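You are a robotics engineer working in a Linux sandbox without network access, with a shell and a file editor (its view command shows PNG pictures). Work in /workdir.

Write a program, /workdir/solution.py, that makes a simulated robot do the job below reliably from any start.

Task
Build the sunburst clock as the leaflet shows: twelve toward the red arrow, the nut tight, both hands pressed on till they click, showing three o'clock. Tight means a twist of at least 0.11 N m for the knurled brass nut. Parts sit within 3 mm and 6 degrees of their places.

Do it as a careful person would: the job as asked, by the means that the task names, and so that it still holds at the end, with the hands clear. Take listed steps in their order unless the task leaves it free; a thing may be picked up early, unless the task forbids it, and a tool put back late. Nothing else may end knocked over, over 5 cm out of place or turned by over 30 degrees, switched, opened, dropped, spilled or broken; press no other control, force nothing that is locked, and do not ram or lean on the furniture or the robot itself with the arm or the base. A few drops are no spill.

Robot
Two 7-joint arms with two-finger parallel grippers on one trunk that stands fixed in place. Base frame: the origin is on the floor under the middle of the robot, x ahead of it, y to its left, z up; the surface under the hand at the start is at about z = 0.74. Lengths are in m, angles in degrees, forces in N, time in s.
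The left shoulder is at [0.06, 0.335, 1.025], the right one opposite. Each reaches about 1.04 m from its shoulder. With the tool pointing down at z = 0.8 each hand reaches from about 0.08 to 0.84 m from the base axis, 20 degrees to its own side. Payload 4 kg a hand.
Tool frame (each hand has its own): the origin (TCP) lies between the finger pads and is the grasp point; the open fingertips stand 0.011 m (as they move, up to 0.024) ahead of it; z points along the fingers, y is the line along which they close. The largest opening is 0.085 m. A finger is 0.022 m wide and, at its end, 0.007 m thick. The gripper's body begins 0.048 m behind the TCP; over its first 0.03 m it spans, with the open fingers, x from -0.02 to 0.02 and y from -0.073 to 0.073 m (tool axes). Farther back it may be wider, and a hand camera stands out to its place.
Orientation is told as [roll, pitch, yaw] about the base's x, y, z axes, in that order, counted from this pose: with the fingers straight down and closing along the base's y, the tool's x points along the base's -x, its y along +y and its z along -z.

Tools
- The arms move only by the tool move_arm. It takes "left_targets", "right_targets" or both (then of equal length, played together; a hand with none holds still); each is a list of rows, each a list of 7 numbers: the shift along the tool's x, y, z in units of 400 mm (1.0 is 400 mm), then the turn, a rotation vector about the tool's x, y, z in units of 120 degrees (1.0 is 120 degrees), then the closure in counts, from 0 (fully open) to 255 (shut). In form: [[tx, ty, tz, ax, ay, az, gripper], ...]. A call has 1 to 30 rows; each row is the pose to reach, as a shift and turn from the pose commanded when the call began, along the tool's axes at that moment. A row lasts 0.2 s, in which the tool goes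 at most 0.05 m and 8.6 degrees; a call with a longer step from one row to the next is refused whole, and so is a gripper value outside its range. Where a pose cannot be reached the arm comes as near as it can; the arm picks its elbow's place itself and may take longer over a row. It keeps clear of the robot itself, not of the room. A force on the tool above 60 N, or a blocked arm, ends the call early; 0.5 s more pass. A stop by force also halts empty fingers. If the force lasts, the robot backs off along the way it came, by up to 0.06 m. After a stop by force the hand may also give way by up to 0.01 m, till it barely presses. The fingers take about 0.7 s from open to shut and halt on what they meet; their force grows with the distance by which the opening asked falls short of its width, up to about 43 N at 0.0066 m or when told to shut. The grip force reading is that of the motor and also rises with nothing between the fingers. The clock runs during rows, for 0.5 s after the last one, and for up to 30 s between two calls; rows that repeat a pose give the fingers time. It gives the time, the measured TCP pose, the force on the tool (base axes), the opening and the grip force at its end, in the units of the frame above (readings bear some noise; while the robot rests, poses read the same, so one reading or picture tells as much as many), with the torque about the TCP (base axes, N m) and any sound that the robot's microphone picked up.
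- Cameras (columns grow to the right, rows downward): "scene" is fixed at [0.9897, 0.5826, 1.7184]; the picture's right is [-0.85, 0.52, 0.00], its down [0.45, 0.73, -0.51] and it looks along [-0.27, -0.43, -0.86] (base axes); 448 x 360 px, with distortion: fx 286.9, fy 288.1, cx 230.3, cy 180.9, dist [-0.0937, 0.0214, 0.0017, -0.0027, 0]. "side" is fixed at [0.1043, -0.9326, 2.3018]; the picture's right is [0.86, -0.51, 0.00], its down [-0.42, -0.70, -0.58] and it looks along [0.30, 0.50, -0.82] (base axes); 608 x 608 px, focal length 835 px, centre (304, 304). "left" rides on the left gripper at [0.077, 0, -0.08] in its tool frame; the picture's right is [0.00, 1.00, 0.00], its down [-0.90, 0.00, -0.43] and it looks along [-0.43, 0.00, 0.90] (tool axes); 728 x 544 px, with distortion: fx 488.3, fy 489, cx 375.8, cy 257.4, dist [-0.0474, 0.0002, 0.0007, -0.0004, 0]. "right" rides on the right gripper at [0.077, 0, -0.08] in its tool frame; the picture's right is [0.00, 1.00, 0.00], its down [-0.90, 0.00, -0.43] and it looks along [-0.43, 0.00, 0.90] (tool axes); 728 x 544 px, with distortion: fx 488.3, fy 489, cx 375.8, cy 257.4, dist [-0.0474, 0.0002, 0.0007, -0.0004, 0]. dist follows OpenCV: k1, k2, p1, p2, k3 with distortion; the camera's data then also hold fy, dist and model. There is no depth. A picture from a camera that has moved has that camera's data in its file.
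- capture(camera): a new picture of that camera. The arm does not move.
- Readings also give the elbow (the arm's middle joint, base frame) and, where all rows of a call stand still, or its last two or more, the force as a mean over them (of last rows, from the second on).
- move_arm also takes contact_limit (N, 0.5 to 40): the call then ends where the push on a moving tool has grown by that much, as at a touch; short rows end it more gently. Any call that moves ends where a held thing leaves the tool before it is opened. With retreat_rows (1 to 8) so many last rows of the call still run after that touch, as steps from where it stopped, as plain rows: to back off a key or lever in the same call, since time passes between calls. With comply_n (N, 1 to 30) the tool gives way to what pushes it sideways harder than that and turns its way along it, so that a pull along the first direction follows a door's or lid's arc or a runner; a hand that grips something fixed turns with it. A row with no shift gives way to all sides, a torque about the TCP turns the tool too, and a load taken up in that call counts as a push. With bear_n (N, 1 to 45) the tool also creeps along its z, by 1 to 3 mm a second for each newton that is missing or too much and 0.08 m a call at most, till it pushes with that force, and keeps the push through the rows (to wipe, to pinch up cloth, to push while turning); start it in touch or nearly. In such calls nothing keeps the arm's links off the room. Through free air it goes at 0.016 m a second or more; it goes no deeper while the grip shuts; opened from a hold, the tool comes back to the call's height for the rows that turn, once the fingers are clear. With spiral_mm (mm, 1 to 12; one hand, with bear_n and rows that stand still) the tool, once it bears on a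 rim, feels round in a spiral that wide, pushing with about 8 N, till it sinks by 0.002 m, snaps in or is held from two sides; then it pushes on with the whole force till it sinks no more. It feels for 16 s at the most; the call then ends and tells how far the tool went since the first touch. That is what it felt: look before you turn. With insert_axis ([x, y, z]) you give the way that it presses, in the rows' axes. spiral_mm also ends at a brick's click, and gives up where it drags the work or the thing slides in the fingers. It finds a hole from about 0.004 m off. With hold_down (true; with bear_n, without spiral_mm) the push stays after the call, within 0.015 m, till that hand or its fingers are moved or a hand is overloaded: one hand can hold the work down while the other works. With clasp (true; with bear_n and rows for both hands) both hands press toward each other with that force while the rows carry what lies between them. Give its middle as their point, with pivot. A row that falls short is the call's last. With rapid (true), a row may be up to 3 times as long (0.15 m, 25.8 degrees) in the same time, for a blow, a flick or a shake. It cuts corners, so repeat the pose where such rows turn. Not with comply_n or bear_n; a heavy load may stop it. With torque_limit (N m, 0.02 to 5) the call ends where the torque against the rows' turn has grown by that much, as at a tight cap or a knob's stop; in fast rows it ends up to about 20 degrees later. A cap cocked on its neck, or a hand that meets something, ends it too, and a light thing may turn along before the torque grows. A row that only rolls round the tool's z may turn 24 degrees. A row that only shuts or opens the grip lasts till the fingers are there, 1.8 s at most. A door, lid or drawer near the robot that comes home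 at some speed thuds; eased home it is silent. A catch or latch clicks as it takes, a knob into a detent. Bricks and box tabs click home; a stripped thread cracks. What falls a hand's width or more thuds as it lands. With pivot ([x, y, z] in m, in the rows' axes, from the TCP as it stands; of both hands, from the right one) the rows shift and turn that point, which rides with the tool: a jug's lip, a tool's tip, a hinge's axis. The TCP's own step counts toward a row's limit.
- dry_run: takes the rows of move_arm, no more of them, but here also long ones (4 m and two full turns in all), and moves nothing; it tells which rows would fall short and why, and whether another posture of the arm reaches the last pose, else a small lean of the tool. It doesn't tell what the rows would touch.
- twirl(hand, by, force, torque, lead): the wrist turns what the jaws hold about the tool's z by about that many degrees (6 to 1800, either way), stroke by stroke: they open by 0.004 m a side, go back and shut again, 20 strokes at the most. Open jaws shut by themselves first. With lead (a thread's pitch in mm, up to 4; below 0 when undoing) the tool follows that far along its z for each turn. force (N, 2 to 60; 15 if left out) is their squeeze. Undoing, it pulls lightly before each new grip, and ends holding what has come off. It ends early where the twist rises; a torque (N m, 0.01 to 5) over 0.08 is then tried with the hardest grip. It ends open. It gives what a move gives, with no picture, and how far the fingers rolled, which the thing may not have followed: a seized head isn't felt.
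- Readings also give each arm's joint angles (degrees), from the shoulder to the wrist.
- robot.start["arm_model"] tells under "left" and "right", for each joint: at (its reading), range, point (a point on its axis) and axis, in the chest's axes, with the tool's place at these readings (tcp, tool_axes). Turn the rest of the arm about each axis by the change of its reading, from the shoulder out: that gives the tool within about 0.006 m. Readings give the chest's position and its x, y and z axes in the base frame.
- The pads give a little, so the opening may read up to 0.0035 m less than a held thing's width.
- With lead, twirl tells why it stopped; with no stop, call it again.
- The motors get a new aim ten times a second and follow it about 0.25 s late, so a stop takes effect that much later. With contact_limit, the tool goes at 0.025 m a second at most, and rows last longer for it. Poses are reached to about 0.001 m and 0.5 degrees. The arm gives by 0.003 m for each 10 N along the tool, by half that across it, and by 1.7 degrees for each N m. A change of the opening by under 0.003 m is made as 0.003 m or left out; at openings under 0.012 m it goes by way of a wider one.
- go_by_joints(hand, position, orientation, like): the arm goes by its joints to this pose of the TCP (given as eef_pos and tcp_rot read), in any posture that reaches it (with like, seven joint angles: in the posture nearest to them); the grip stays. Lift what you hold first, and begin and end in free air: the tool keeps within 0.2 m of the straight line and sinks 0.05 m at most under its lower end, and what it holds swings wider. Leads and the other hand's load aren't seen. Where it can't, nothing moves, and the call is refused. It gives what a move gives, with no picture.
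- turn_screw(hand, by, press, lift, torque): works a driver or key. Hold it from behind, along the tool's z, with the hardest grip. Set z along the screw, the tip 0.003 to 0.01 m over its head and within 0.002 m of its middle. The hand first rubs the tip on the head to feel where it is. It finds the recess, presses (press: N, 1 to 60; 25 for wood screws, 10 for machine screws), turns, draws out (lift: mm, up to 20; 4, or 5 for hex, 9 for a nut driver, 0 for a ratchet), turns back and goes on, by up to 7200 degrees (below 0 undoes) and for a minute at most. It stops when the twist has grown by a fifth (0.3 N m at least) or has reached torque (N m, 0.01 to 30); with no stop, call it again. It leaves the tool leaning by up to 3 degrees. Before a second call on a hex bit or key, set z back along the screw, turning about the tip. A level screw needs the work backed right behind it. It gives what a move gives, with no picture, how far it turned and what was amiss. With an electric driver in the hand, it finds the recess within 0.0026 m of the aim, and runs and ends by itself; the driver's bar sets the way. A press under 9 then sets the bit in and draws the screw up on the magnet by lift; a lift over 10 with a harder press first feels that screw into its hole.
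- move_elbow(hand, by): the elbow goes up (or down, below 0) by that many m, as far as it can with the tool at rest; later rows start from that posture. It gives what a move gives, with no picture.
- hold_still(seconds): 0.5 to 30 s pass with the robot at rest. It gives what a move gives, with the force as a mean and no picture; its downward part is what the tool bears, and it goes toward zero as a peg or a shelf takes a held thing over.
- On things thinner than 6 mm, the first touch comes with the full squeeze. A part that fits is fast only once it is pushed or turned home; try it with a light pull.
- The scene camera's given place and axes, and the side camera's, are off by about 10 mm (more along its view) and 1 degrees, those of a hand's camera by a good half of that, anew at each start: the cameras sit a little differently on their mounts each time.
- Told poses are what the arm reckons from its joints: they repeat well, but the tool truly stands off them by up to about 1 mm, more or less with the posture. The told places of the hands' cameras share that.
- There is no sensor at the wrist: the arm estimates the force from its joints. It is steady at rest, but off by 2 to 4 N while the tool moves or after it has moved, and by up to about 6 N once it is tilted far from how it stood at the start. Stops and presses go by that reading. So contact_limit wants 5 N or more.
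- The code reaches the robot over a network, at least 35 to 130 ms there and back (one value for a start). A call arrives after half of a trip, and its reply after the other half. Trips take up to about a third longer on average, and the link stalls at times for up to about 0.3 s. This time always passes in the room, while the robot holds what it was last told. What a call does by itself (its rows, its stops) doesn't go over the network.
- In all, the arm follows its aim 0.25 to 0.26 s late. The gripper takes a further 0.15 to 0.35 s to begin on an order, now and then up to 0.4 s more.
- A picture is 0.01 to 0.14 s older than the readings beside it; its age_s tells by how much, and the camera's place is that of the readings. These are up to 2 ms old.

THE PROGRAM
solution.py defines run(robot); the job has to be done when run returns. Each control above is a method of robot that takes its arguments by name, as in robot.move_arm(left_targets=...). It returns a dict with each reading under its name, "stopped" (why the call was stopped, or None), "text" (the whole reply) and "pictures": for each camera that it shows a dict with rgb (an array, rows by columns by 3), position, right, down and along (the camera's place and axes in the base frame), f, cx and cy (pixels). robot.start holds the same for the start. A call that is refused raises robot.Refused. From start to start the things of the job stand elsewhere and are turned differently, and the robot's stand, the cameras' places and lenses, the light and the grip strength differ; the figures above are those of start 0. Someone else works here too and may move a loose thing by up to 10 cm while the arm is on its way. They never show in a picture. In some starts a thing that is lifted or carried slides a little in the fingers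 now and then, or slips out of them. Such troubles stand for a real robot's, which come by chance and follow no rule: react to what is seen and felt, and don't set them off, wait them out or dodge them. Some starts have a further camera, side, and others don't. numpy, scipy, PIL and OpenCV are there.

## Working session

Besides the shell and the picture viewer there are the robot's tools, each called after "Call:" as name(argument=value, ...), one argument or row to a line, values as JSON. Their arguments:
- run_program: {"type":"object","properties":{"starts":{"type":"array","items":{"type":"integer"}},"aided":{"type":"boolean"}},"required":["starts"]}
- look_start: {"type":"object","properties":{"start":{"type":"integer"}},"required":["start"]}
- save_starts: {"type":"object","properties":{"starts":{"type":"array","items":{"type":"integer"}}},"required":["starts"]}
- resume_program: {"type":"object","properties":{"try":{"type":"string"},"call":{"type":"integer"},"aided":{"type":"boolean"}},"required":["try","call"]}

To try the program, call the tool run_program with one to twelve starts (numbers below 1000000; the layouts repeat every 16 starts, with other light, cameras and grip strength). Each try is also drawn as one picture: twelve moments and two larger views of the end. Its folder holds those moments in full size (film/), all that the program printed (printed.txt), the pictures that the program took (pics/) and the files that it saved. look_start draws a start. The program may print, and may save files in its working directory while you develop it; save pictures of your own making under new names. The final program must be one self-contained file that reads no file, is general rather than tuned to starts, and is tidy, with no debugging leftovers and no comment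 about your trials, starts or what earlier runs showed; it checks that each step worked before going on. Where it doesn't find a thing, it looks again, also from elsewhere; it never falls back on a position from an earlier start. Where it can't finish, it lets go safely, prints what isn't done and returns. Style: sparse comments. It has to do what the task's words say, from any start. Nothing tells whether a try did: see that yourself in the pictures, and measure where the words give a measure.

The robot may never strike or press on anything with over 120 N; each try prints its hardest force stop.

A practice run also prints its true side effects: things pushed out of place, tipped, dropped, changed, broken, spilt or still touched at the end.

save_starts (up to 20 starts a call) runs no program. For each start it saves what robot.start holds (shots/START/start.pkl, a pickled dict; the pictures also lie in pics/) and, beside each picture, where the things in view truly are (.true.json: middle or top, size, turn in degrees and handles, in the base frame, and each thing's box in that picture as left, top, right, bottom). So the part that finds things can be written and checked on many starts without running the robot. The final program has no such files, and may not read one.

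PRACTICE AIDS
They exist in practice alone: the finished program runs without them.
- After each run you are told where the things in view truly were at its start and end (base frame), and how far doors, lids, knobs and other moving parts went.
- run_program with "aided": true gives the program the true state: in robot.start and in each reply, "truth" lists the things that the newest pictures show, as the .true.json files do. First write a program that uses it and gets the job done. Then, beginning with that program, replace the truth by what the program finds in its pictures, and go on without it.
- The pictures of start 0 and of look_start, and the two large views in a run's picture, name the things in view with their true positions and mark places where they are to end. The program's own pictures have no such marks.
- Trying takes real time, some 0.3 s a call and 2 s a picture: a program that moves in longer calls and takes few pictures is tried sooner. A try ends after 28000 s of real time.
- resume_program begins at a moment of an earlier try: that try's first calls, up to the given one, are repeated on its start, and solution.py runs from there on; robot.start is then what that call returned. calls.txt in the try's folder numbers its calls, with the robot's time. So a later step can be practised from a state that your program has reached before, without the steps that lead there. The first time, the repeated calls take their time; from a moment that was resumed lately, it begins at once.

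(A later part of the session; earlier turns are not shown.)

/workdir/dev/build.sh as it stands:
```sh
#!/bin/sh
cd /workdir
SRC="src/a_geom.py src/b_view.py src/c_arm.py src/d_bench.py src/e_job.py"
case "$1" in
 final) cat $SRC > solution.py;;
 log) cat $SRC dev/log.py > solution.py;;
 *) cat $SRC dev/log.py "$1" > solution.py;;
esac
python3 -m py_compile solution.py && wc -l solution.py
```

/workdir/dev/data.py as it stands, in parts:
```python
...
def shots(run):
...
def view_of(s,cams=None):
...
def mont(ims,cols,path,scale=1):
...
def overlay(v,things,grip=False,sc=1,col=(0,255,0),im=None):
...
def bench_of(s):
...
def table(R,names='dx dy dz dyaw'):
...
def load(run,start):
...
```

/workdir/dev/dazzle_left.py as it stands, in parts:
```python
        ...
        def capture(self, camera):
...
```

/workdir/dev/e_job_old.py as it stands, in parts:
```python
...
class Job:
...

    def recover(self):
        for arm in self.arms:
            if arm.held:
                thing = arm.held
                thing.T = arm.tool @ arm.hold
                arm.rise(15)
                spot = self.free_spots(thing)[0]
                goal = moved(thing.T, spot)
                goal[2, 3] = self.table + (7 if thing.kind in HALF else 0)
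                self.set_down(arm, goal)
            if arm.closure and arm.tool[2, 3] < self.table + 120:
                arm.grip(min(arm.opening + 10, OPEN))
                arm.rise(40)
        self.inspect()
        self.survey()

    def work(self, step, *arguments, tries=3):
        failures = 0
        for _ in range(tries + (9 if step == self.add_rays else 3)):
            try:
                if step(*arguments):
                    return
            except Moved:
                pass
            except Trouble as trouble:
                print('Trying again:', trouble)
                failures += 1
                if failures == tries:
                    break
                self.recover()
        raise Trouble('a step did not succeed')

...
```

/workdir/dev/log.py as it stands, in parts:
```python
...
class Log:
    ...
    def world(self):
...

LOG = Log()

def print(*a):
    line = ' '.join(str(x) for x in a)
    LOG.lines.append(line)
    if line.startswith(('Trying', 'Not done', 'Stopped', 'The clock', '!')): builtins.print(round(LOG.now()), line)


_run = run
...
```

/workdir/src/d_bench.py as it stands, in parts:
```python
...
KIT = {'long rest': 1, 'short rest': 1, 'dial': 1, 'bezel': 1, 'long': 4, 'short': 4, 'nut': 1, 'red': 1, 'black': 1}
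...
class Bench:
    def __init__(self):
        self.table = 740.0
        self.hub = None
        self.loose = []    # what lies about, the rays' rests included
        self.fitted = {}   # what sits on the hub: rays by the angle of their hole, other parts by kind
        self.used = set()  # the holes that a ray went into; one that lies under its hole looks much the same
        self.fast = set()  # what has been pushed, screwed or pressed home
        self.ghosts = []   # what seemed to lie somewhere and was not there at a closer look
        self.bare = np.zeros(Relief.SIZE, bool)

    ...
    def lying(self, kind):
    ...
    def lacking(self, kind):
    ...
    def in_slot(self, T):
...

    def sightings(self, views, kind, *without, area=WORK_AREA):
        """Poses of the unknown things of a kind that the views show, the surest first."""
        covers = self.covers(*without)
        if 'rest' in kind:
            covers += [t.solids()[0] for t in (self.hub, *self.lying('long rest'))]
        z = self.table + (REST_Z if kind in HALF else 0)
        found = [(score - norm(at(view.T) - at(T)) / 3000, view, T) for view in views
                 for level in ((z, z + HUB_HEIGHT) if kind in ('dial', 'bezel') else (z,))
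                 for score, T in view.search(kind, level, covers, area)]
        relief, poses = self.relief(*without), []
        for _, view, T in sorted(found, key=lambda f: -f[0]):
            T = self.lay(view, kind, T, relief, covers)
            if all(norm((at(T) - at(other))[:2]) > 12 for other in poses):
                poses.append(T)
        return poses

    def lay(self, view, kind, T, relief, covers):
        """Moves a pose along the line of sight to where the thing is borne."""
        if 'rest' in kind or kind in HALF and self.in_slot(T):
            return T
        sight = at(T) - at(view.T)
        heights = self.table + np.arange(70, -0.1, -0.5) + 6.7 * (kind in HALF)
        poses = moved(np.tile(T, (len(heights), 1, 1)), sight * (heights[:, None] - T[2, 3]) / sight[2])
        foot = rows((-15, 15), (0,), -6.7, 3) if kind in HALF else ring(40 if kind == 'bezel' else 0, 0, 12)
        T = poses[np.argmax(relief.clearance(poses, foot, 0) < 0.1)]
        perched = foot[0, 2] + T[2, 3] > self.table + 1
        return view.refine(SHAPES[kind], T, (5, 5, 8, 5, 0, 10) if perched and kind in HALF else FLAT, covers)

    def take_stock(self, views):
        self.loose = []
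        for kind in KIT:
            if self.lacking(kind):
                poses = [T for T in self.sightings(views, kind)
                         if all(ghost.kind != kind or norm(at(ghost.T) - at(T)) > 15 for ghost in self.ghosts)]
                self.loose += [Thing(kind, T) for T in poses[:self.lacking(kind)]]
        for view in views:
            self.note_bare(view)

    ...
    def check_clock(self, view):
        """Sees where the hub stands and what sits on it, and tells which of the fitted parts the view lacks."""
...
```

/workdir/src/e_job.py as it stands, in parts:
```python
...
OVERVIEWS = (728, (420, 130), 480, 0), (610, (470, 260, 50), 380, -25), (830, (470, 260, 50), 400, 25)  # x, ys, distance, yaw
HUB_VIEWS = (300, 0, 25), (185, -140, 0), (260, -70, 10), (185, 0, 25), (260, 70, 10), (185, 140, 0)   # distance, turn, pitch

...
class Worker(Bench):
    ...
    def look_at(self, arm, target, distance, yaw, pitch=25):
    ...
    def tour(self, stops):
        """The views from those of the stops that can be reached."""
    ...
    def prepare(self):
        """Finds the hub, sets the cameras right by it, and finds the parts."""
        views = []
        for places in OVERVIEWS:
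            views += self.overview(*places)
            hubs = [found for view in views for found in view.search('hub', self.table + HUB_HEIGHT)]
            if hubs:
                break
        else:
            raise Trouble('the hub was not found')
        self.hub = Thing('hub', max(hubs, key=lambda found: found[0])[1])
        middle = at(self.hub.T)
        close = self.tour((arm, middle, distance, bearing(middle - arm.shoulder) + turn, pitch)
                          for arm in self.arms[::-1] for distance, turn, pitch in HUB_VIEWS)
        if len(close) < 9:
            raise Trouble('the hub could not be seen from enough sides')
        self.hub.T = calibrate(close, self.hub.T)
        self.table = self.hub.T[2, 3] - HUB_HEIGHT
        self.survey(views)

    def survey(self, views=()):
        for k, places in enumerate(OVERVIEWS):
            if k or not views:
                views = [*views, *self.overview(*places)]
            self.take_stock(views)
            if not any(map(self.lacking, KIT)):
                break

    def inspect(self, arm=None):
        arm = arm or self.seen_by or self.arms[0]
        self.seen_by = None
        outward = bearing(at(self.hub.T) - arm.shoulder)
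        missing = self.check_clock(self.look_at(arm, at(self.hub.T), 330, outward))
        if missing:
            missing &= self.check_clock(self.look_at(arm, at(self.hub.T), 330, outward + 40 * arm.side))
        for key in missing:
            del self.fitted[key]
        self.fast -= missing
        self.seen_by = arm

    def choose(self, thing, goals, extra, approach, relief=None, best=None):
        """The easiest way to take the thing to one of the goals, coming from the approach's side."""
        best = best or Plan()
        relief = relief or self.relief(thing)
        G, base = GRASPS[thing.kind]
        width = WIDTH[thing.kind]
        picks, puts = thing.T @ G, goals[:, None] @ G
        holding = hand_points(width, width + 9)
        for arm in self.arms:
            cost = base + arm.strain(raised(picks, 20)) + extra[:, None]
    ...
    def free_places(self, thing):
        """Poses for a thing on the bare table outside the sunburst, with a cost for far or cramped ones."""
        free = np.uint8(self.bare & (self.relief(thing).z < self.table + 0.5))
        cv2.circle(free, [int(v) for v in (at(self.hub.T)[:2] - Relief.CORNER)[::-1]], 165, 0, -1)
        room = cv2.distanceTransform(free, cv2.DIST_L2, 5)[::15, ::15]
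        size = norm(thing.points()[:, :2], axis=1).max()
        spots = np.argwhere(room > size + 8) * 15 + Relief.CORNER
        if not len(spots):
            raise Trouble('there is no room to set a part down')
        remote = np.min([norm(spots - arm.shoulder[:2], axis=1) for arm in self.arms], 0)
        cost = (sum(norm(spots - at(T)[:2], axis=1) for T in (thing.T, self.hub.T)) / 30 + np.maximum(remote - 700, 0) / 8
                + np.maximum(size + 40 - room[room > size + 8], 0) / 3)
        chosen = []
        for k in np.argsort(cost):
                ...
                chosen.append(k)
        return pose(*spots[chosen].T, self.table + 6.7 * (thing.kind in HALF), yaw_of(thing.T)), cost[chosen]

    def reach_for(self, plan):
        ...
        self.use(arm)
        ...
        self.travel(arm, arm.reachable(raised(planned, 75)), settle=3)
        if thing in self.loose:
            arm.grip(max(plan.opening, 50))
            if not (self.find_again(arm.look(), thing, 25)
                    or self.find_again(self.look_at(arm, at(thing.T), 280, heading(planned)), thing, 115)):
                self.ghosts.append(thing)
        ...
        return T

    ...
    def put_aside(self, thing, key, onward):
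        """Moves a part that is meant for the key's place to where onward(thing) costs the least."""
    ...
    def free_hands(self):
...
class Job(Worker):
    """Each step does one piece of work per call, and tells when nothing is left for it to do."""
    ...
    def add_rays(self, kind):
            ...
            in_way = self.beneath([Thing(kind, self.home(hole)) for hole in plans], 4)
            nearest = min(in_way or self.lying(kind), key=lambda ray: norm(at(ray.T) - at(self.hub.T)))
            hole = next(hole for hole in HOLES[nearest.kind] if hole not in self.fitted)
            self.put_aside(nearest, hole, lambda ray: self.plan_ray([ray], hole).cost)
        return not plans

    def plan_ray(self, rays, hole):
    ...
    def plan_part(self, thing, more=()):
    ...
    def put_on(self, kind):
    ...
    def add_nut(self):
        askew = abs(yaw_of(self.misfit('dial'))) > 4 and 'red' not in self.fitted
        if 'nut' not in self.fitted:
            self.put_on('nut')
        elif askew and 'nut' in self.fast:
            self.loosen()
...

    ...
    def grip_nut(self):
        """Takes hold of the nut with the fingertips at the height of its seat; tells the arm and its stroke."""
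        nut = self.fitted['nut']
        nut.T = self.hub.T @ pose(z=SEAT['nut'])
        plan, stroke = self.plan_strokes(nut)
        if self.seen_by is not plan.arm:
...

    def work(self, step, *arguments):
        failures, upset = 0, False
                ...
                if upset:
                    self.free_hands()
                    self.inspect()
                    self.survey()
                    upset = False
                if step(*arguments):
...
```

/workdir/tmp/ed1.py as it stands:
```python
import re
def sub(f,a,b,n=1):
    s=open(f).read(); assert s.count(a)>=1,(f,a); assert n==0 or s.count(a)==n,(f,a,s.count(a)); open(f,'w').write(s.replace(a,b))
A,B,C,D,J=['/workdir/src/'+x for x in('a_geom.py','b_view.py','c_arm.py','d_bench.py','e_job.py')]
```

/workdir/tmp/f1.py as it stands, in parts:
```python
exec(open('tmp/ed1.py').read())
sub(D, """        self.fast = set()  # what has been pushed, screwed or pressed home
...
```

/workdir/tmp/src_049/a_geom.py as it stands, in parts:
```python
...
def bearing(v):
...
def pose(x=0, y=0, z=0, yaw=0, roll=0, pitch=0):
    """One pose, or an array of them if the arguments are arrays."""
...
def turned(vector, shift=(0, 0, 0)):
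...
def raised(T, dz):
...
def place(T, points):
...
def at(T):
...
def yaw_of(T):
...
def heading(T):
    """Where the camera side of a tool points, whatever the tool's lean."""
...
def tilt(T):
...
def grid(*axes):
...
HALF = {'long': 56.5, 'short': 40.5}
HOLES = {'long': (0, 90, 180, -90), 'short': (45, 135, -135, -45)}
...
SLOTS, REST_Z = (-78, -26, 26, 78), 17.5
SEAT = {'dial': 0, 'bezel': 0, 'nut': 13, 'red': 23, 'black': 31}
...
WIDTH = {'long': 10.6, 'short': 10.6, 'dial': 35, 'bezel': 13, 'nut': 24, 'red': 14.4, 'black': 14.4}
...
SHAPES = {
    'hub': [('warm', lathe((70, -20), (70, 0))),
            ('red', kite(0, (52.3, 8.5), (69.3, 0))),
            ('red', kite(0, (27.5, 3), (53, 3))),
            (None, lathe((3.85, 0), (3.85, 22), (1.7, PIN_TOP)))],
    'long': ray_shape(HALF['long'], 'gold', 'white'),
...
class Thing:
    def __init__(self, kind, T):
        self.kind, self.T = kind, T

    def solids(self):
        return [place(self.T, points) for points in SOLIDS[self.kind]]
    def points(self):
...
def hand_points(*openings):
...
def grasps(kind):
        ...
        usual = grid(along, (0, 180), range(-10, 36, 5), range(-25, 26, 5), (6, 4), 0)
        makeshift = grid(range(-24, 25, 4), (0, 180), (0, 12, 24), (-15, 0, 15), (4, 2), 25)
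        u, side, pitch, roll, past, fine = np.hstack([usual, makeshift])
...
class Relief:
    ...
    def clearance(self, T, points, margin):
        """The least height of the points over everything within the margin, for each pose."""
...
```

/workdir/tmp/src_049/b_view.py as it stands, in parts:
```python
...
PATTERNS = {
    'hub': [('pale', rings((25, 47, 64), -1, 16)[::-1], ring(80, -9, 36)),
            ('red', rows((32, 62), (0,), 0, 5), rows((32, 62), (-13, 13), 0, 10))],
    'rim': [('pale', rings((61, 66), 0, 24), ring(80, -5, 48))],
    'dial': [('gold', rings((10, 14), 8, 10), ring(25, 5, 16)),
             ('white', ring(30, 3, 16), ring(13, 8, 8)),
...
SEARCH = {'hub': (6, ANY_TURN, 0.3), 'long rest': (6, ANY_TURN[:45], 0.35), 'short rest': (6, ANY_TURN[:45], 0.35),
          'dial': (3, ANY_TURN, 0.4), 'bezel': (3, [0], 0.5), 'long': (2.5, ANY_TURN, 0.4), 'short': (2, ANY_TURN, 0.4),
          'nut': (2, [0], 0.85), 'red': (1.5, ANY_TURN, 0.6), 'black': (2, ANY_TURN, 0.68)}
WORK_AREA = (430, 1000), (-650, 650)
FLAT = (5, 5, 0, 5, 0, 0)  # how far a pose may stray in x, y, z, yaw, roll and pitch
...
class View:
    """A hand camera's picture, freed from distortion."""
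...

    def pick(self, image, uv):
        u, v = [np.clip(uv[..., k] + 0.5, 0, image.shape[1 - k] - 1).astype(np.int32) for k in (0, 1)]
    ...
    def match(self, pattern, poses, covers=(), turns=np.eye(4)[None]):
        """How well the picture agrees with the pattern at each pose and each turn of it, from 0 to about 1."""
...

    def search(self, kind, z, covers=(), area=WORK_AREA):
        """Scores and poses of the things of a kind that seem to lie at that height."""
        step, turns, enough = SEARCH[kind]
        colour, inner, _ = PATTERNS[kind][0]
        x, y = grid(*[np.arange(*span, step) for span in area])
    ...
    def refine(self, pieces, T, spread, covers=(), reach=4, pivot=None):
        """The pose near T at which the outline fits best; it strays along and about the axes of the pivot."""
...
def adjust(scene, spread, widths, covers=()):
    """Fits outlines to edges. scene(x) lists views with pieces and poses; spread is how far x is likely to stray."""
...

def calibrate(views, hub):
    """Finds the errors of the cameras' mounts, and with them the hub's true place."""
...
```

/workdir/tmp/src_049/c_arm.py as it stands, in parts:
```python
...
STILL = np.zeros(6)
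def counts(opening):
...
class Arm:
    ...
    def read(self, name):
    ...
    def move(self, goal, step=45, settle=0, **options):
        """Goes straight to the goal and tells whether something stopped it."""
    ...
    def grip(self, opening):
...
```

View /workdir/runs/050_start209/film.png

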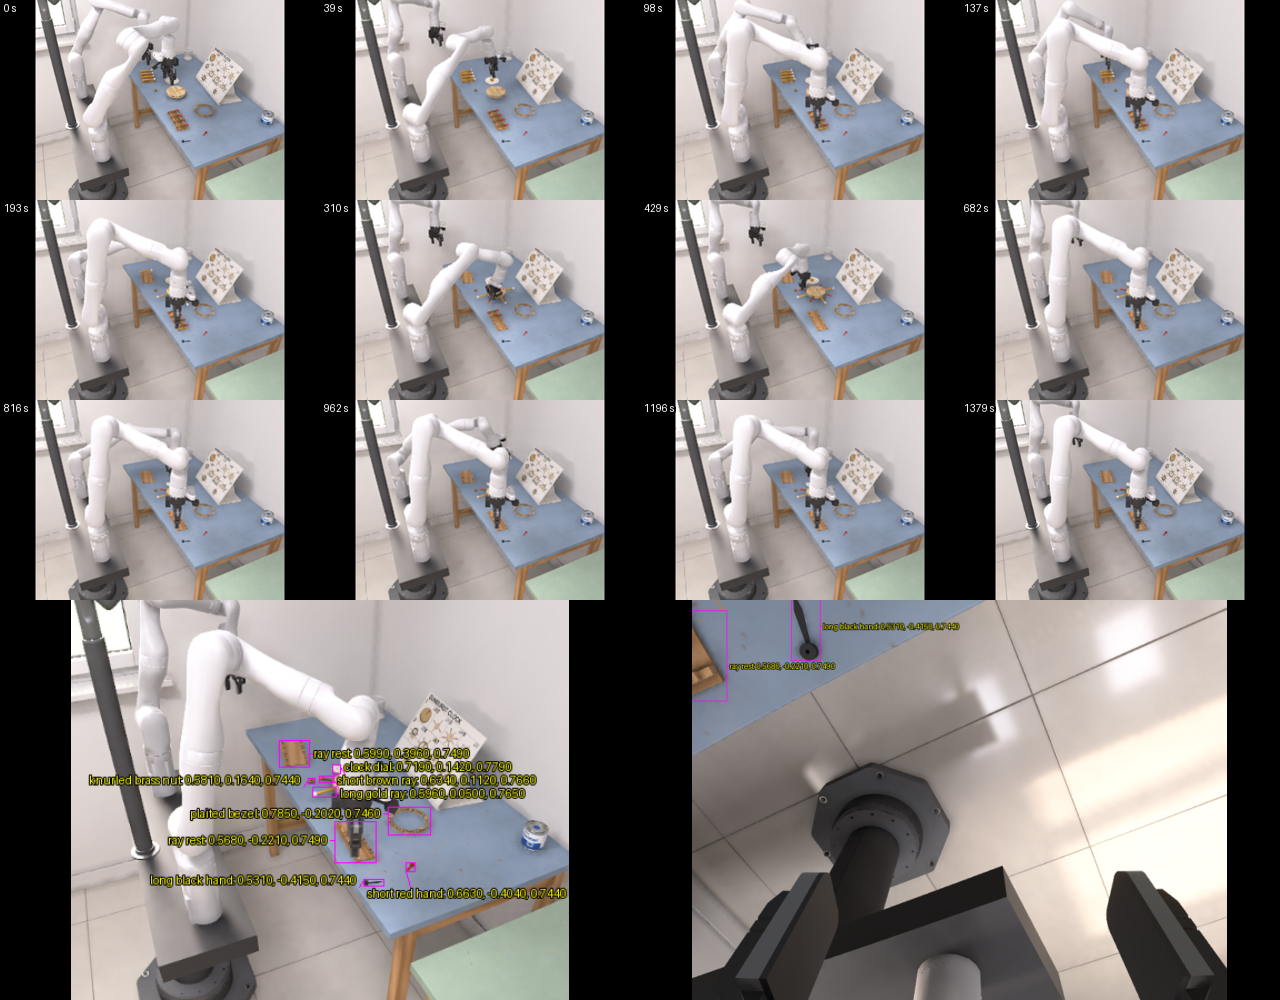

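```bash
cd /workdir && cp -r src tmp/src_050
cat > tmp/f2.py <<'EOF'
exec(open('tmp/ed1.py').read())
# ---- geometry
sub(A, "makeshift = grid(range(-24, 25, 4), (0, 180)", "makeshift = grid(np.arange(4 - HALF[kind], HALF[kind] - 24, 4), (0, 180)")
# ---- pictures
sub(B, """    def pick(self, image, uv):""", """    def slide(self, T, z):
        \"\"\"Moves a pose along the line of sight to a height, or to each of several.\"\"\"
        sight = at(T) - at(self.T)
        return pose(*np.moveaxis(at(T) + np.multiply.outer(z - T[2, 3], sight / sight[2]), -1, 0), yaw_of(T))

    def pick(self, image, uv):""")
sub(B, """    def search(self, kind, z, covers=(), area=WORK_AREA):
        \"\"\"Scores and poses of the things of a kind that seem to lie at that height.\"\"\"
        step, turns, enough = SEARCH[kind]
""", """    def search(self, kind, z, covers=(), area=WORK_AREA, strictness=1):
        \"\"\"Scores and poses of the things of a kind that seem to lie at that height.\"\"\"
        step, turns, enough = SEARCH[kind]
        enough *= strictness
""")
sub(B, """def calibrate(views, hub):""", """def locate(views, kind, table, covers, area):
    \"\"\"The pose, at any height and slant, on which views from several sides agree; None if there is none.\"\"\"
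    seeds = [view.slide(T, table + np.arange(65.0)) for view in views for z in (5, 40)
             for _, T in view.search(kind, table + z, covers, area, 0.5)]
    if not seeds:
        return None
    seeds = np.concatenate(seeds)
    x = np.c_[at(seeds), yaw_of(seeds), np.zeros((len(seeds), 2))]
    spread = np.array([2, 2, 2, 5 * (len(SEARCH[kind][1]) > 1), 8 * (kind not in HALF), 8])
    chance = np.random.default_rng(0)
    for shake in np.geomspace(1, 0.2, 10):
        x = np.vstack([x, chance.choice(x, 3000) + chance.normal(0, shake * spread, (3000, 6))])
        score = np.mean([view.match(PATTERNS[kind], pose(*x.T), covers) for view in views], 0)
        x = x[np.argsort(norm(x[:, 4:], axis=1) / 300 - score)[:150]]
    fit = adjust(lambda d: [(view, SHAPES[kind], pose(*x[0] + d)) for view in views], spread / 2, (8, 5, 3), covers)
    return pose(*x[0] + fit) if score.max() > 0.7 * SEARCH[kind][2] else None


def calibrate(views, hub):""")
# ---- bench
s = open(D).read()
a, b = s.index("    def sightings("), s.index("    def take_stock(")
s = s[:a] + '''    def sightings(self, views, kind, *without, area=WORK_AREA):
        """Poses of the unknown things of a kind that the views show, taken to lie flat, the surest first."""
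        covers = self.covers(*without)
        if 'rest' in kind:
            covers += [t.solids()[0] for t in (self.hub, *self.lying('long rest'))]
        found = [(score - norm(at(view.T) - at(T)) / 3000, view, T) for view in views
                 for score, T in view.search(kind, self.table + REST_Z * (kind in HALF), covers, area)]
        poses = []
        for _, view, T in sorted(found, key=lambda f: -f[0]):
            if kind in HALF and not self.in_slot(T):
                T = view.refine(SHAPES[kind], view.slide(T, self.level(kind)), FLAT, covers)
            if all(norm((at(T) - at(other))[:2]) > 12 for other in poses):
                poses.append(T)
        return poses

    def level(self, kind):
        """The height of a part that lies on the bare table."""
        return self.table + 6.7 * (kind in HALF)

    def near_others(self, thing, margin):
        return self.relief(thing).clearance(thing.T, thing.points(), margin) < -4

    def find_fallen(self, views, kind, point, within):
        """Finds a part that may lie on or under others; it counts as caught if it does."""
        twins = [points for t in [*self.fitted.values(), *self.loose] if t.kind == kind for points in t.solids()]
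        T = locate(views, kind, self.table, twins, [(c - within, c + within) for c in point[:2]])
        if T is None:
            return None
        thing = Thing(kind, T)
        flat = T[2, 3] < self.level(kind) + 2.5 and tilt(T) < 10
        if flat:
            thing.T = pose(*at(T)[:2], self.level(kind), yaw_of(T))
        thing.caught = not flat or self.near_others(thing, 2)
        return thing

''' + s[b:]
open(D, 'w').write(s)
sub(D, """        self.bare = np.zeros""", """        self.taken = set()  # the kinds that have been in the fingers
        self.bare = np.zeros""")
sub(A, """        self.kind, self.T = kind, T
""", """        self.kind, self.T = kind, T
        self.caught = False  # on or under something else
""")
# ---- job
sub(J, """HUB_VIEWS =""", """CLOSE_VIEWS = (260, -100, 0), (260, 0, 25), (260, 100, 0)
HUB_VIEWS =""")
sub(J, """            self.take_stock(views)
            if not any(map(self.lacking, KIT)):
                break
""", """            self.take_stock(views)
            self.look_closer()
            if not any(map(self.lacking, KIT)):
                break
        else:
            self.ghosts = []

    def circle(self, point, stops, arms):
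        return self.tour((arm, point, distance, bearing(point - arm.shoulder) + turn, pitch)
                         for arm in arms for distance, turn, pitch in stops)

    def look_closer(self):
        \"\"\"A part that fell may lie on or under something, where one view cannot tell its place.\"\"\"
        def find(kind, point, within):
            arm = min(self.arms, key=lambda arm: norm(point - arm.shoulder))
            return self.find_fallen(self.circle(point, CLOSE_VIEWS, [arm]), kind, point, within)

        for kind in sorted(self.taken):
            if self.lacking(kind) and (thing := find(kind, at(self.hub.T), 190)):
                self.loose.append(thing)
            for thing in self.lying(kind):
                if thing.caught or self.near_others(thing, 30) and not (kind in HALF and self.in_slot(thing.T)):
                    self.loose.remove(thing)
                    self.loose.append(find(kind, at(thing.T), 100) or thing)
""")
sub(J, """        middle = at(self.hub.T)
        close = self.tour((arm, middle, distance, bearing(middle - arm.shoulder) + turn, pitch)
                          for arm in self.arms[::-1] for distance, turn, pitch in HUB_VIEWS)
""", """        close = self.circle(at(self.hub.T), HUB_VIEWS, self.arms[::-1])
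""")
sub(J, """    def inspect(self, arm=None):
        arm = arm or self.seen_by or self.arms[0]
        self.seen_by = None
        outward = bearing(at(self.hub.T) - arm.shoulder)
        missing = self.check_clock(self.look_at(arm, at(self.hub.T), 330, outward))
        if missing:
            missing &= self.check_clock(self.look_at(arm, at(self.hub.T), 330, outward + 40 * arm.side))
""", """    def glance(self, arm, turn=0):
        return self.check_clock(self.look_at(arm, at(self.hub.T), 330, bearing(at(self.hub.T) - arm.shoulder) + turn))

    def inspect(self, arm):
        self.seen_by = None
        missing = self.glance(arm)
        if missing:
            missing &= self.glance(arm, 40 * arm.side)
""")
sub(J, "return pose(*spots[chosen].T, self.table + 6.7 * (thing.kind in HALF), yaw_of(thing.T))", "return pose(*spots[chosen].T, self.level(thing.kind), yaw_of(thing.T))")
sub(J, """        if thing in self.loose:
            arm.grip(max""", """        if thing in self.loose and not thing.caught:
            arm.grip(max""")
sub(J, """        if thing in self.loose:
            self.loose.remove(thing)

""", """        self.taken.add(thing.kind)
        if thing in self.loose:
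            self.loose.remove(thing)
        if thing.caught and thing.T[2, 3] < self.level(thing.kind) + 1:
            self.draw_out(arm)
        thing.caught = False

    def draw_out(self, arm):
        \"\"\"Slides the held part over the table, the shortest way out from under whatever hangs over it.\"\"\"
        relief, thing, start = self.relief(), arm.held, raised(arm.tool, 1)
        length, angle = grid(np.arange(0, 160, 5), np.arange(0, 360, 10))
        ways = pose(yaw=angle) @ pose(length) @ pose(yaw=-angle)
        blocked = relief.clearance(ways @ start, hand_points(arm.opening), 1) < 0
        blocked = np.logical_or.accumulate(blocked.reshape(-1, 36) & (length > 0).reshape(-1, 36)).ravel()
        clear = relief.clearance(ways @ thing.T, thing.points(), 4) > -4
        for way in ways[clear & ~blocked][:1]:
            arm.move(way @ start, step=8, contact_limit=10)

""")
sub(J, """    def work(self, step, *arguments):""", """    def recover(self):
        \"\"\"After a mishap: finds everything again and lays what is caught back on the bare table.\"\"\"
        self.free_hands()
        arm = self.seen_by or self.arms[0]
        self.glance(arm)  # a fitted part that it lacks may only be hidden under a fallen one
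        self.survey()
        for thing in sorted(self.loose, key=lambda thing: -thing.T[2, 3]):
            if thing.caught and thing.kind in HALF:
                self.shift_ray(thing)
            elif thing.caught:
                self.put_aside(thing, thing.kind, lambda part: self.plan_part(part).cost)
        self.inspect(arm)

    def work(self, step, *arguments):""")
sub(J, """                    self.free_hands()
                    self.inspect()
                    self.survey()
                    upset = False""", """                    self.recover()
                    upset = False""")
sub(J, """            nearest = min(in_way or self.lying(kind), key=lambda ray: norm(at(ray.T) - at(self.hub.T)))
            hole = next(hole for hole in HOLES[nearest.kind] if hole not in self.fitted)
            self.put_aside(nearest, hole, lambda ray: self.plan_ray([ray], hole).cost)
        return not plans
""", """            self.shift_ray(min(in_way or self.lying(kind), key=lambda ray: norm(at(ray.T) - at(self.hub.T))))
        return not plans

    def shift_ray(self, ray):
        hole = next(hole for hole in HOLES[ray.kind] if hole not in self.fitted)
        self.put_aside(ray, hole, lambda ray: self.plan_ray([ray], hole).cost)
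""")
sub(J, """        if 'nut' not in self.fitted:
            self.put_on('nut')
""", """        if self.lying('nut'):
            self.put_on('nut')
""")
sub(J, """        \"\"\"Takes hold of the nut with the fingertips at the height of its seat; tells the arm and its stroke.\"\"\"
        nut = self.fitted['nut']
        nut.T = self.hub.T @ pose(z=SEAT['nut'])
""", """        \"\"\"Feels for the nut with the fingertips at the height of its seat; tells the arm and its stroke.\"\"\"
        nut = self.fitted['nut'] = Thing('nut', self.hub.T @ pose(z=SEAT['nut']))
""")
EOF
python3 tmp/f2.py && dev/build.sh log && cat dev/data.py
```

```text
1762 solution.py
import sys,pickle,glob,time,os
for f in ('src/a_geom.py','src/b_view.py','src/d_bench.py'): exec(open('/workdir/'+f).read())
def from_truth(t):
    n=t['name']; c=np.array(t['centre'])*1000; a=t['yaw']+90
    if 'hub' in n: return Thing('hub',pose(*c,a))
    if 'rest' in n: return Thing('long rest' if t['size'][1]>0.08 else 'short rest',pose(c[0],c[1],c[2]-9,a))
    if 'ray' in n: return Thing(n.split()[0],pose(c[0],c[1],757.5 if abs(c[2]-758)<1 else c[2],a))
    if 'dial' in n: return Thing('dial',pose(c[0],c[1],t['foot_top_z'][0]*1000,a))
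    if 'bezel' in n: return Thing('bezel',pose(c[0],c[1],c[2]-6,a))
    if 'nut' in n: return Thing('nut',pose(c[0],c[1],c[2]-4,a))
    if 'red' in n: return Thing('red',pose(c[0],c[1],c[2]-4,a-90)@pose(-13.7))
    if 'black' in n: return Thing('black',pose(c[0],c[1],c[2]-4,a)@pose(-21.7))
RUNS={int(p.split('start')[1]):p for p in sorted(glob.glob('/workdir/runs/020_start*')+glob.glob('/workdir/runs/022_start*'))}
def shots(run):
    return pickle.load(open((RUNS[run] if isinstance(run,int) else run)+'/shots.pkl','rb'))
def pic_of(s):
    p=dict(s['pic']); p['rgb']=cv2.imdecode(p['rgb'],1); return p
def view_of(s,cams=None):
    return View(pic_of(s),cams[s['arm']] if cams else Camera(),s['tool'],s['opening'])
def cams_of(r,S,calibrated=True):
    cams={a:Camera() for a in ('left','right')}
    for s in S[:4]: view_of(s,cams)
    if calibrated:
        for a in cams: cams[a].error=MOUNTS[r,a]
    return cams
def things_of(s): return [t for t in map(from_truth,s['truth'] or []) if t]
def bgr(a): return np.clip(a,0,255).astype(np.uint8)[:,:,::-1].copy()
def mont(ims,cols,path,scale=1):
    h=max(i.shape[0] for i in ims); w=max(i.shape[1] for i in ims)
    rows=(len(ims)+cols-1)//cols
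    M=np.zeros((rows*h,cols*w,3),np.uint8)
    for k,i in enumerate(ims):
        if i.ndim==2: i=np.dstack([i]*3)
        M[k//cols*h:k//cols*h+i.shape[0],k%cols*w:k%cols*w+i.shape[1]]=i
    if scale!=1: M=cv2.resize(M,None,fx=scale,fy=scale,interpolation=cv2.INTER_AREA if scale<1 else cv2.INTER_CUBIC)
    cv2.imwrite(path,M)
def overlay(v,things,grip=False,sc=1,col=(0,255,0),im=None):
    if im is None: im=cv2.resize(bgr(v.rgb),None,fx=sc,fy=sc,interpolation=cv2.INTER_CUBIC)
    def hull(P,col):
        uv=(v.pixel(P)+0.5)*sc-0.5
        if np.abs(uv).max()>1e4: return
        cv2.polylines(im,[(cv2.convexHull(np.ascontiguousarray(uv,np.float32))*16).astype(np.int32)],True,col,1,cv2.LINE_AA,4)
    for t in things:
        for c,P in SHAPES[t.kind]: hull(place(t.T,P),col)
    if grip:
        for P in gripper(v.opening): hull(place(v.tool,P),(0,255,255))
    return im
MOUNTS=pickle.load(open('/workdir/dev/mounts.pkl','rb')) if os.path.exists('/workdir/dev/mounts.pkl') else {}
def start_view(i,a):
    import json
    st=pickle.load(open(f'/workdir/shots/{i}/start.pkl','rb')); r,p,y=st[a+'_tcp_rot']
    tool=pose(*1000*np.array(st[a+'_eef_pos']),y,0,p)@pose(roll=r)@pose(yaw=180)@DOWN
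    t=json.load(open(f'/workdir/shots/{i}/pics/000_{a}.true.json')); t=t if isinstance(t,list) else t['things']
    return View(st['pictures'][a],Camera(),tool,85.2),[x for x in map(from_truth,t) if x]

def err(kind,T,true):
    dy=wrap(yaw_of(T)-yaw_of(true))
    if 'rest' in kind: dy=wrap(2*dy)/2
    if kind in('nut','bezel'): dy=0
    return np.r_[at(T)-at(true),dy]
def bench_of(s):
    b=Bench(); w=s['world']; b.table=w['table']; b.hub=Thing('hub',w['hub'].copy()); b.loose=[Thing(k,T.copy()) for k,T in w['loose']]
    b.fitted={key:Thing(k,T.copy()) for key,(k,T) in w['fitted'].items()}; b.fast=set(w['fast']); return b
def table(R,names='dx dy dz dyaw'):
    for k in R:
        a=np.array(R[k],float); e=a[:,:4]; d=norm(e[:,:2],axis=1); w=d.argmax()
        print('%-10s n%3d'%(k,len(a)),'mean',e.mean(0),'sd',e.std(0),'xy90/max',np.percentile(d,(90,100)),'at',a[w,4:].astype(int),'yawmax %.1f'%np.abs(e[:,3]).max(),a[np.abs(e[:,3]).argmax(),4:].astype(int))
import collections
np.set_printoptions(precision=2,suppress=True,linewidth=200)
def load(run,start):
    S=pickle.load(open(f'/workdir/runs/{run}_start{start}/shots.pkl','rb')); cams={a:Camera() for a in('left','right')}
    for s in S:
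        cams[s['arm']].error=s['error']; cams[s['arm']].tint=s['tint']
    return S,cams
```

```bash
cd /workdir && cat > dev/drops2.py <<'EOF'


import os, random
QUOTA = dict(long=2, short=2, dial=2, bezel=2, nut=2, red=2, black=2)
WORD = dict(long='long gold', short='short brown', dial='dial', bezel='bezel', nut='nut', red='red hand', black='black hand')


def inject(robot):
    rng = random.Random(os.urandom(8)); state = dict(truth=[])
    play = Arm.play
    def p(a, steps, closures=None, **o):
        kind = a.held and a.held.kind
        if kind and QUOTA[kind] and closures is None and not o and 'carry' in LOG.stack and 'put_aside' not in LOG.stack:
            where = [at(a.tool @ turned(s[3:], s[:3]) @ a.hold) for s in steps]
            R = [norm((w - at(LOG.job.hub.T))[:2]) for w in where]
            ok = [k for k in range(1, len(steps) - 3) if R[k] < 175 and norm((where[k] - where[k - 1])[:2]) > 3]
            if ok and rng.random() < (0.5 if kind in HALF else 1):
                k = rng.choice(ok)
                QUOTA[kind] -= 1
                held, a.held = a.held, None
                k0 = max(k - 1, 0); some = list(steps[:k + 3])
                play(a, some, [255] * k0 + [counts(WIDTH[kind] + 7)] * (len(some) - k0))
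                a.held = held
                print('  drop', kind, where[k].round(), 'R %.0f' % R[k])
                return play(a, [STILL], [255])
        return play(a, steps, closures, **o)
    Arm.play = p
    def look(a):
        r = robot.capture(camera=a.name); state['truth'] = r.get('truth', []) + state['truth'][:60]
        v = View(r['pictures'][a.name], a.camera, a.tool, a.opening); LOG.shots[-1]['truth'] = r.get('truth'); return v
    Arm.look = look
    ff = Job.find_fallen
    def f(job, views, kind, point, within):
        n = len(LOG.shots); r = ff(job, views, kind, point, within)
        T = [t for s in LOG.shots[n - len(views):] for t in s['truth'] or [] if WORD[kind] in t['name']]
        T = [t for t in T if not any(norm(1000 * np.array(t['centre']) - at(f.T)) < 8 for f in job.fitted.values() if f.kind in HALF)]
        T = sorted(T, key=lambda t: norm(1000 * np.array(t['centre'][:2]) - point[:2]))[:1]
        LOG.shots[-1]['fallen'] = dict(n=len(views), kind=kind, point=point, within=within, world=LOG.world(), true=T, found=r and r.T)
        P = r and np.vstack(r.solids())
        print('  fallen#%d' % (n - 1), kind, within, 'true', *[((1000 * np.array(t['centre'])).round().astype(int).tolist(), t['yaw']) for t in T],
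              'seen', r and (((P.min(0) + P.max(0)) / 2).round().astype(int).tolist(), round(float(tilt(r.T))), r.caught))
        return r
    Job.find_fallen = f
    draw = Job.draw_out
    def d(job, arm):
        T = arm.tool; draw(job, arm); print('     drawn', (at(arm.tool) - at(T)).round())
    Job.draw_out = d


def experiment(robot):
    inject(robot)
    _run(robot)
EOF
sed -i "s/if line.startswith(('Trying', 'Not done', 'Stopped', 'The clock', '!'))/if line.startswith(('Trying', 'Not done', 'Stopped', 'The clock', '!')) and not (QUIET and line.startswith('Trying'))/; s/^LOG = Log()/LOG = Log(); QUIET = False/" dev/log.py && echo "QUIET = True" >> dev/drops2.py
cat > tmp/t.py <<'EOF'
exec(open('/workdir/dev/data.py').read())
S,cams=load('050',209)
idx=[i for i,s in enumerate(S) if s['tag']=='reach_for' and 1010<s['time']<1040]
print(idx,[ (round(heading(S[i]['tool'])),at(S[i]['tool']).round()) for i in idx])
V=[view_of(S[i],cams) for i in idx[:4]]
b=bench_of(S[idx[0]]); b.loose=[t for t in b.loose if t.kind!='dial']
t0=time.time(); r=b.find_fallen(V,'dial',np.array([729,146,740]),100); print(time.time()-t0, at(r.T),tilt(r.T),yaw_of(r.T),r.caught)
mont([overlay(v,[r]) for v in V],2,'v/a.png',0.6)
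EOF
python3 tmp/t.py
```

```text
[122, 123, 124, 125, 126, 127] [(-100, array([724., 165., 915.])), (-82, array([728., 146., 843.])), (-97, array([721., 160., 843.])), (-66, array([727., 157., 843.])), (-81, array([715., 156., 843.])), (-69, array([722., 157., 843.]))]
2.18569016456604 [726.69 140.83 773.33] 11.297683421691193 -70.73448138599164 True
```

```bash
cd /workdir && dev/build.sh dev/drops2.py
```

```text
1815 solution.py
```

Call:
run_program(
  starts=[1001,1002,1004,1007],
  aided=true,
)

```text
start 1001: the program ran to its end; ended at 2201 s after 1141 calls; force stops 0; side effects: none; picture: runs/051_start1001/film.png
truly, at the start (base frame, m): long gold ray middle [0.627, 0.392, 0.758], turned -103.0 degrees; long gold ray middle [0.615, 0.342, 0.758], turned -103.0 degrees; long gold ray middle [0.603, 0.291, 0.758], turned -103.0 degrees; long gold ray middle [0.591, 0.241, 0.758], turned -103.0 degrees; short brown ray middle [0.533, -0.101, 0.758], turned -90.0 degrees; short brown ray middle [0.533, -0.153, 0.758], turned -90.0 degrees; short brown ray middle [0.532, -0.205, 0.758], turned -90.0 degrees; short brown ray middle [0.532, -0.257, 0.758], turned -90.0 degrees; clock dial middle [0.793, 0.206, 0.747], turned -171.0 degrees; plaited bezel middle [0.773, -0.174, 0.746], turned -61.0 degrees; knurled brass nut middle [0.829, 0.298, 0.744], turned 89.0 degrees; short red hand middle [0.524, -0.031, 0.744], turned 102.0 degrees; long black hand middle [0.629, -0.432, 0.744], turned -118.0 degrees; ray rest middle [0.53, -0.179, 0.749], turned -90.0 degrees; ray rest middle [0.607, 0.317, 0.749], turned -103.0 degrees; clock hub middle [0.695, 0.05, 0.778], turned -90.0 degrees
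truly, at the end (base frame, m): long gold ray middle [0.597, 0.05, 0.765], turned 89.0 degrees; long gold ray middle [0.697, -0.049, 0.766], turned -177.0 degrees; long gold ray middle [0.794, 0.05, 0.766], turned -89.0 degrees; long gold ray middle [0.696, 0.149, 0.764], turned -2.0 degrees; short brown ray middle [0.754, 0.109, 0.766], turned -42.0 degrees; short brown ray middle [0.637, -0.01, 0.765], turned 134.0 degrees; short brown ray middle [0.755, -0.008, 0.765], turned -137.0 degrees; short brown ray middle [0.637, 0.109, 0.767], turned 44.0 degrees; clock dial middle [0.696, 0.05, 0.784], turned -91.0 degrees; plaited bezel middle [0.696, 0.05, 0.784], turned -3.0 degrees; knurled brass nut middle [0.695, 0.05, 0.795], turned -51.0 degrees; short red hand middle [0.603, 0.001, 0.744], turned 59.0 degrees; long black hand middle [0.629, -0.432, 0.744], turned -118.0 degrees; ray rest middle [0.606, 0.314, 0.749], turned -104.0 degrees
2192 Stopped: the grip missed (short red hand)
2201 Not done: short red hand: not in place; long black hand: not in place

start 1002: the program ran to its end; ended at 1483 s after 808 calls; force stops 0; side effects: none; picture: runs/051_start1002/film.png
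truly, at the start (base frame, m): long gold ray middle [0.656, 0.345, 0.758], turned -97.0 degrees; long gold ray middle [0.649, 0.293, 0.758], turned -97.0 degrees; long gold ray middle [0.643, 0.242, 0.758], turned -97.0 degrees; long gold ray middle [0.637, 0.19, 0.758], turned -97.0 degrees; short brown ray middle [0.568, -0.275, 0.758], turned -91.0 degrees; short brown ray middle [0.568, -0.327, 0.758], turned -91.0 degrees; short brown ray middle [0.567, -0.379, 0.758], turned -91.0 degrees; short brown ray middle [0.566, -0.431, 0.758], turned -91.0 degrees; clock dial middle [0.867, 0.168, 0.747], turned 164.0 degrees; plaited bezel middle [0.743, -0.273, 0.746], turned 9.0 degrees; knurled brass nut middle [0.816, 0.04, 0.744], turned 41.0 degrees; short red hand middle [0.613, -0.492, 0.744], turned 145.0 degrees; long black hand middle [0.585, -0.189, 0.744], turned 34.0 degrees; ray rest middle [0.565, -0.353, 0.749], turned -91.0 degrees; ray rest middle [0.644, 0.268, 0.749], turned -97.0 degrees; clock hub middle [0.695, -0.05, 0.778], turned -90.0 degrees
truly, at the end (base frame, m): long gold ray middle [0.695, 0.048, 0.764], turned 2.0 degrees; long gold ray middle [0.597, -0.048, 0.765], turned 88.0 degrees; long gold ray middle [0.694, -0.149, 0.766], turned 178.0 degrees; long gold ray middle [0.794, -0.05, 0.766], turned -88.0 degrees; short brown ray middle [0.755, 0.007, 0.766], turned -44.0 degrees; short brown ray middle [0.636, -0.109, 0.765], turned 135.0 degrees; short brown ray middle [0.753, -0.109, 0.765], turned -134.0 degrees; short brown ray middle [0.638, 0.009, 0.767], turned 44.0 degrees; clock dial middle [0.696, -0.05, 0.785], turned -91.0 degrees; plaited bezel middle [0.694, -0.051, 0.784], turned 108.0 degrees; knurled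 brass nut middle [0.705, -0.047, 0.803], turned -63.0 degrees; short red hand middle [0.613, -0.492, 0.744], turned 145.0 degrees; long black hand middle [0.585, -0.189, 0.744], turned 34.0 degrees; ray rest middle [0.564, -0.353, 0.749], turned -91.0 degrees; ray rest middle [0.643, 0.267, 0.749], turned -97.0 degrees
1474 Stopped: a part is out of reach (nut)
1483 Not done: nut: not in place; short red hand: not in place; long black hand: not in place

start 1004: the program ran to its end; ended at 1105 s after 510 calls; force stops 0; side effects: none; picture: runs/051_start1004/film.png
truly, at the start (base frame, m): long gold ray middle [0.632, 0.383, 0.758], turned -101.0 degrees; long gold ray middle [0.622, 0.332, 0.758], turned -101.0 degrees; long gold ray middle [0.613, 0.28, 0.758], turned -101.0 degrees; long gold ray middle [0.603, 0.229, 0.758], turned -101.0 degrees; short brown ray middle [0.551, -0.223, 0.758], turned -87.0 degrees; short brown ray middle [0.554, -0.274, 0.758], turned -87.0 degrees; short brown ray middle [0.557, -0.326, 0.758], turned -87.0 degrees; short brown ray middle [0.56, -0.378, 0.758], turned -87.0 degrees; clock dial middle [0.838, 0.347, 0.747], turned 176.0 degrees; plaited bezel middle [0.749, -0.224, 0.746], turned -72.0 degrees; knurled brass nut middle [0.862, 0.456, 0.744], turned -154.0 degrees; short red hand middle [0.569, -0.017, 0.744], turned -132.0 degrees; long black hand middle [0.705, -0.056, 0.744], turned -111.0 degrees; ray rest middle [0.553, -0.301, 0.749], turned -87.0 degrees; ray rest middle [0.615, 0.306, 0.749], turned -101.0 degrees; clock hub middle [0.695, 0.05, 0.778], turned -90.0 degrees
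truly, at the end (base frame, m): long gold ray middle [0.695, 0.148, 0.764], turned -1.0 degrees; long gold ray middle [0.696, -0.05, 0.766], turned -178.0 degrees; long gold ray middle [0.596, 0.051, 0.765], turned 89.0 degrees; long gold ray middle [0.793, 0.049, 0.766], turned -90.0 degrees; short brown ray middle [0.636, -0.01, 0.765], turned 133.0 degrees; short brown ray middle [0.753, 0.107, 0.766], turned -46.0 degrees; short brown ray middle [0.595, -0.001, 0.747], turned 6.0 degrees; short brown ray middle [0.56, -0.379, 0.757], turned -87.0 degrees; clock dial middle [0.838, 0.347, 0.747], turned 176.0 degrees; plaited bezel middle [0.749, -0.224, 0.746], turned -72.0 degrees; knurled brass nut middle [0.862, 0.456, 0.744], turned -154.0 degrees; short red hand middle [0.569, -0.017, 0.744], turned -132.0 degrees; long black hand middle [0.633, -0.089, 0.744], turned -121.0 degrees; ray rest middle [0.552, -0.302, 0.749], turned -87.0 degrees; ray rest middle [0.614, 0.306, 0.749], turned -101.0 degrees
1090 Stopped: a part is out of reach (short brown rays)
1105 Not done: short brown rays: not in place; dial: not in place; bezel: not in place; nut: not in place; short red hand: not in place; long black hand: not in place

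start 1007: the program ran to its end; ended at 911 s after 417 calls; force stops 0; side effects: none; picture: runs/051_start1007/film.png
truly, at the start (base frame, m): long gold ray middle [0.556, 0.405, 0.758], turned -80.0 degrees; long gold ray middle [0.565, 0.354, 0.758], turned -80.0 degrees; long gold ray middle [0.574, 0.302, 0.758], turned -80.0 degrees; long gold ray middle [0.583, 0.251, 0.758], turned -80.0 degrees; short brown ray middle [0.534, -0.173, 0.758], turned -90.0 degrees; short brown ray middle [0.533, -0.225, 0.758], turned -90.0 degrees; short brown ray middle [0.533, -0.277, 0.758], turned -90.0 degrees; short brown ray middle [0.532, -0.329, 0.758], turned -90.0 degrees; clock dial middle [0.762, 0.244, 0.747], turned 10.0 degrees; plaited bezel middle [0.783, -0.178, 0.746], turned 60.0 degrees; knurled brass nut middle [0.591, -0.024, 0.744], turned 91.0 degrees; short red hand middle [0.567, -0.098, 0.744], turned 122.0 degrees; long black hand middle [0.636, -0.35, 0.744], turned -10.0 degrees; ray rest middle [0.567, 0.327, 0.749], turned -80.0 degrees; clock hub middle [0.695, 0.0, 0.778], turned -90.0 degrees; ray rest middle [0.53, -0.251, 0.749], turned -90.0 degrees
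truly, at the end (base frame, m): long gold ray middle [0.597, -0.001, 0.765], turned 92.0 degrees; long gold ray middle [0.795, 0.0, 0.766], turned -89.0 degrees; long gold ray middle [0.696, 0.137, 0.747], turned 92.0 degrees; long gold ray middle [0.698, 0.117, 0.747], turned 91.0 degrees; short brown ray middle [0.534, -0.173, 0.758], turned -90.0 degrees; short brown ray middle [0.533, -0.225, 0.758], turned -90.0 degrees; short brown ray middle [0.533, -0.277, 0.758], turned -90.0 degrees; short brown ray middle [0.532, -0.329, 0.758], turned -90.0 degrees; clock dial middle [0.762, 0.244, 0.747], turned 10.0 degrees; plaited bezel middle [0.749, -0.349, 0.746], turned 62.0 degrees; knurled brass nut middle [0.541, 0.16, 0.744], turned 91.0 degrees; short red hand middle [0.567, -0.098, 0.744], turned 122.0 degrees; long black hand middle [0.636, -0.35, 0.744], turned -10.0 degrees; ray rest middle [0.566, 0.327, 0.749], turned -80.0 degrees; ray rest middle [0.53, -0.251, 0.749], turned -90.0 degrees
900 Stopped: a part is out of reach (long gold rays)
911 Not done: long gold rays: not in place; short brown rays: not in place; dial: not in place; bezel: not in place; nut: not in place; short red hand: not in place; long black hand: not in place
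```

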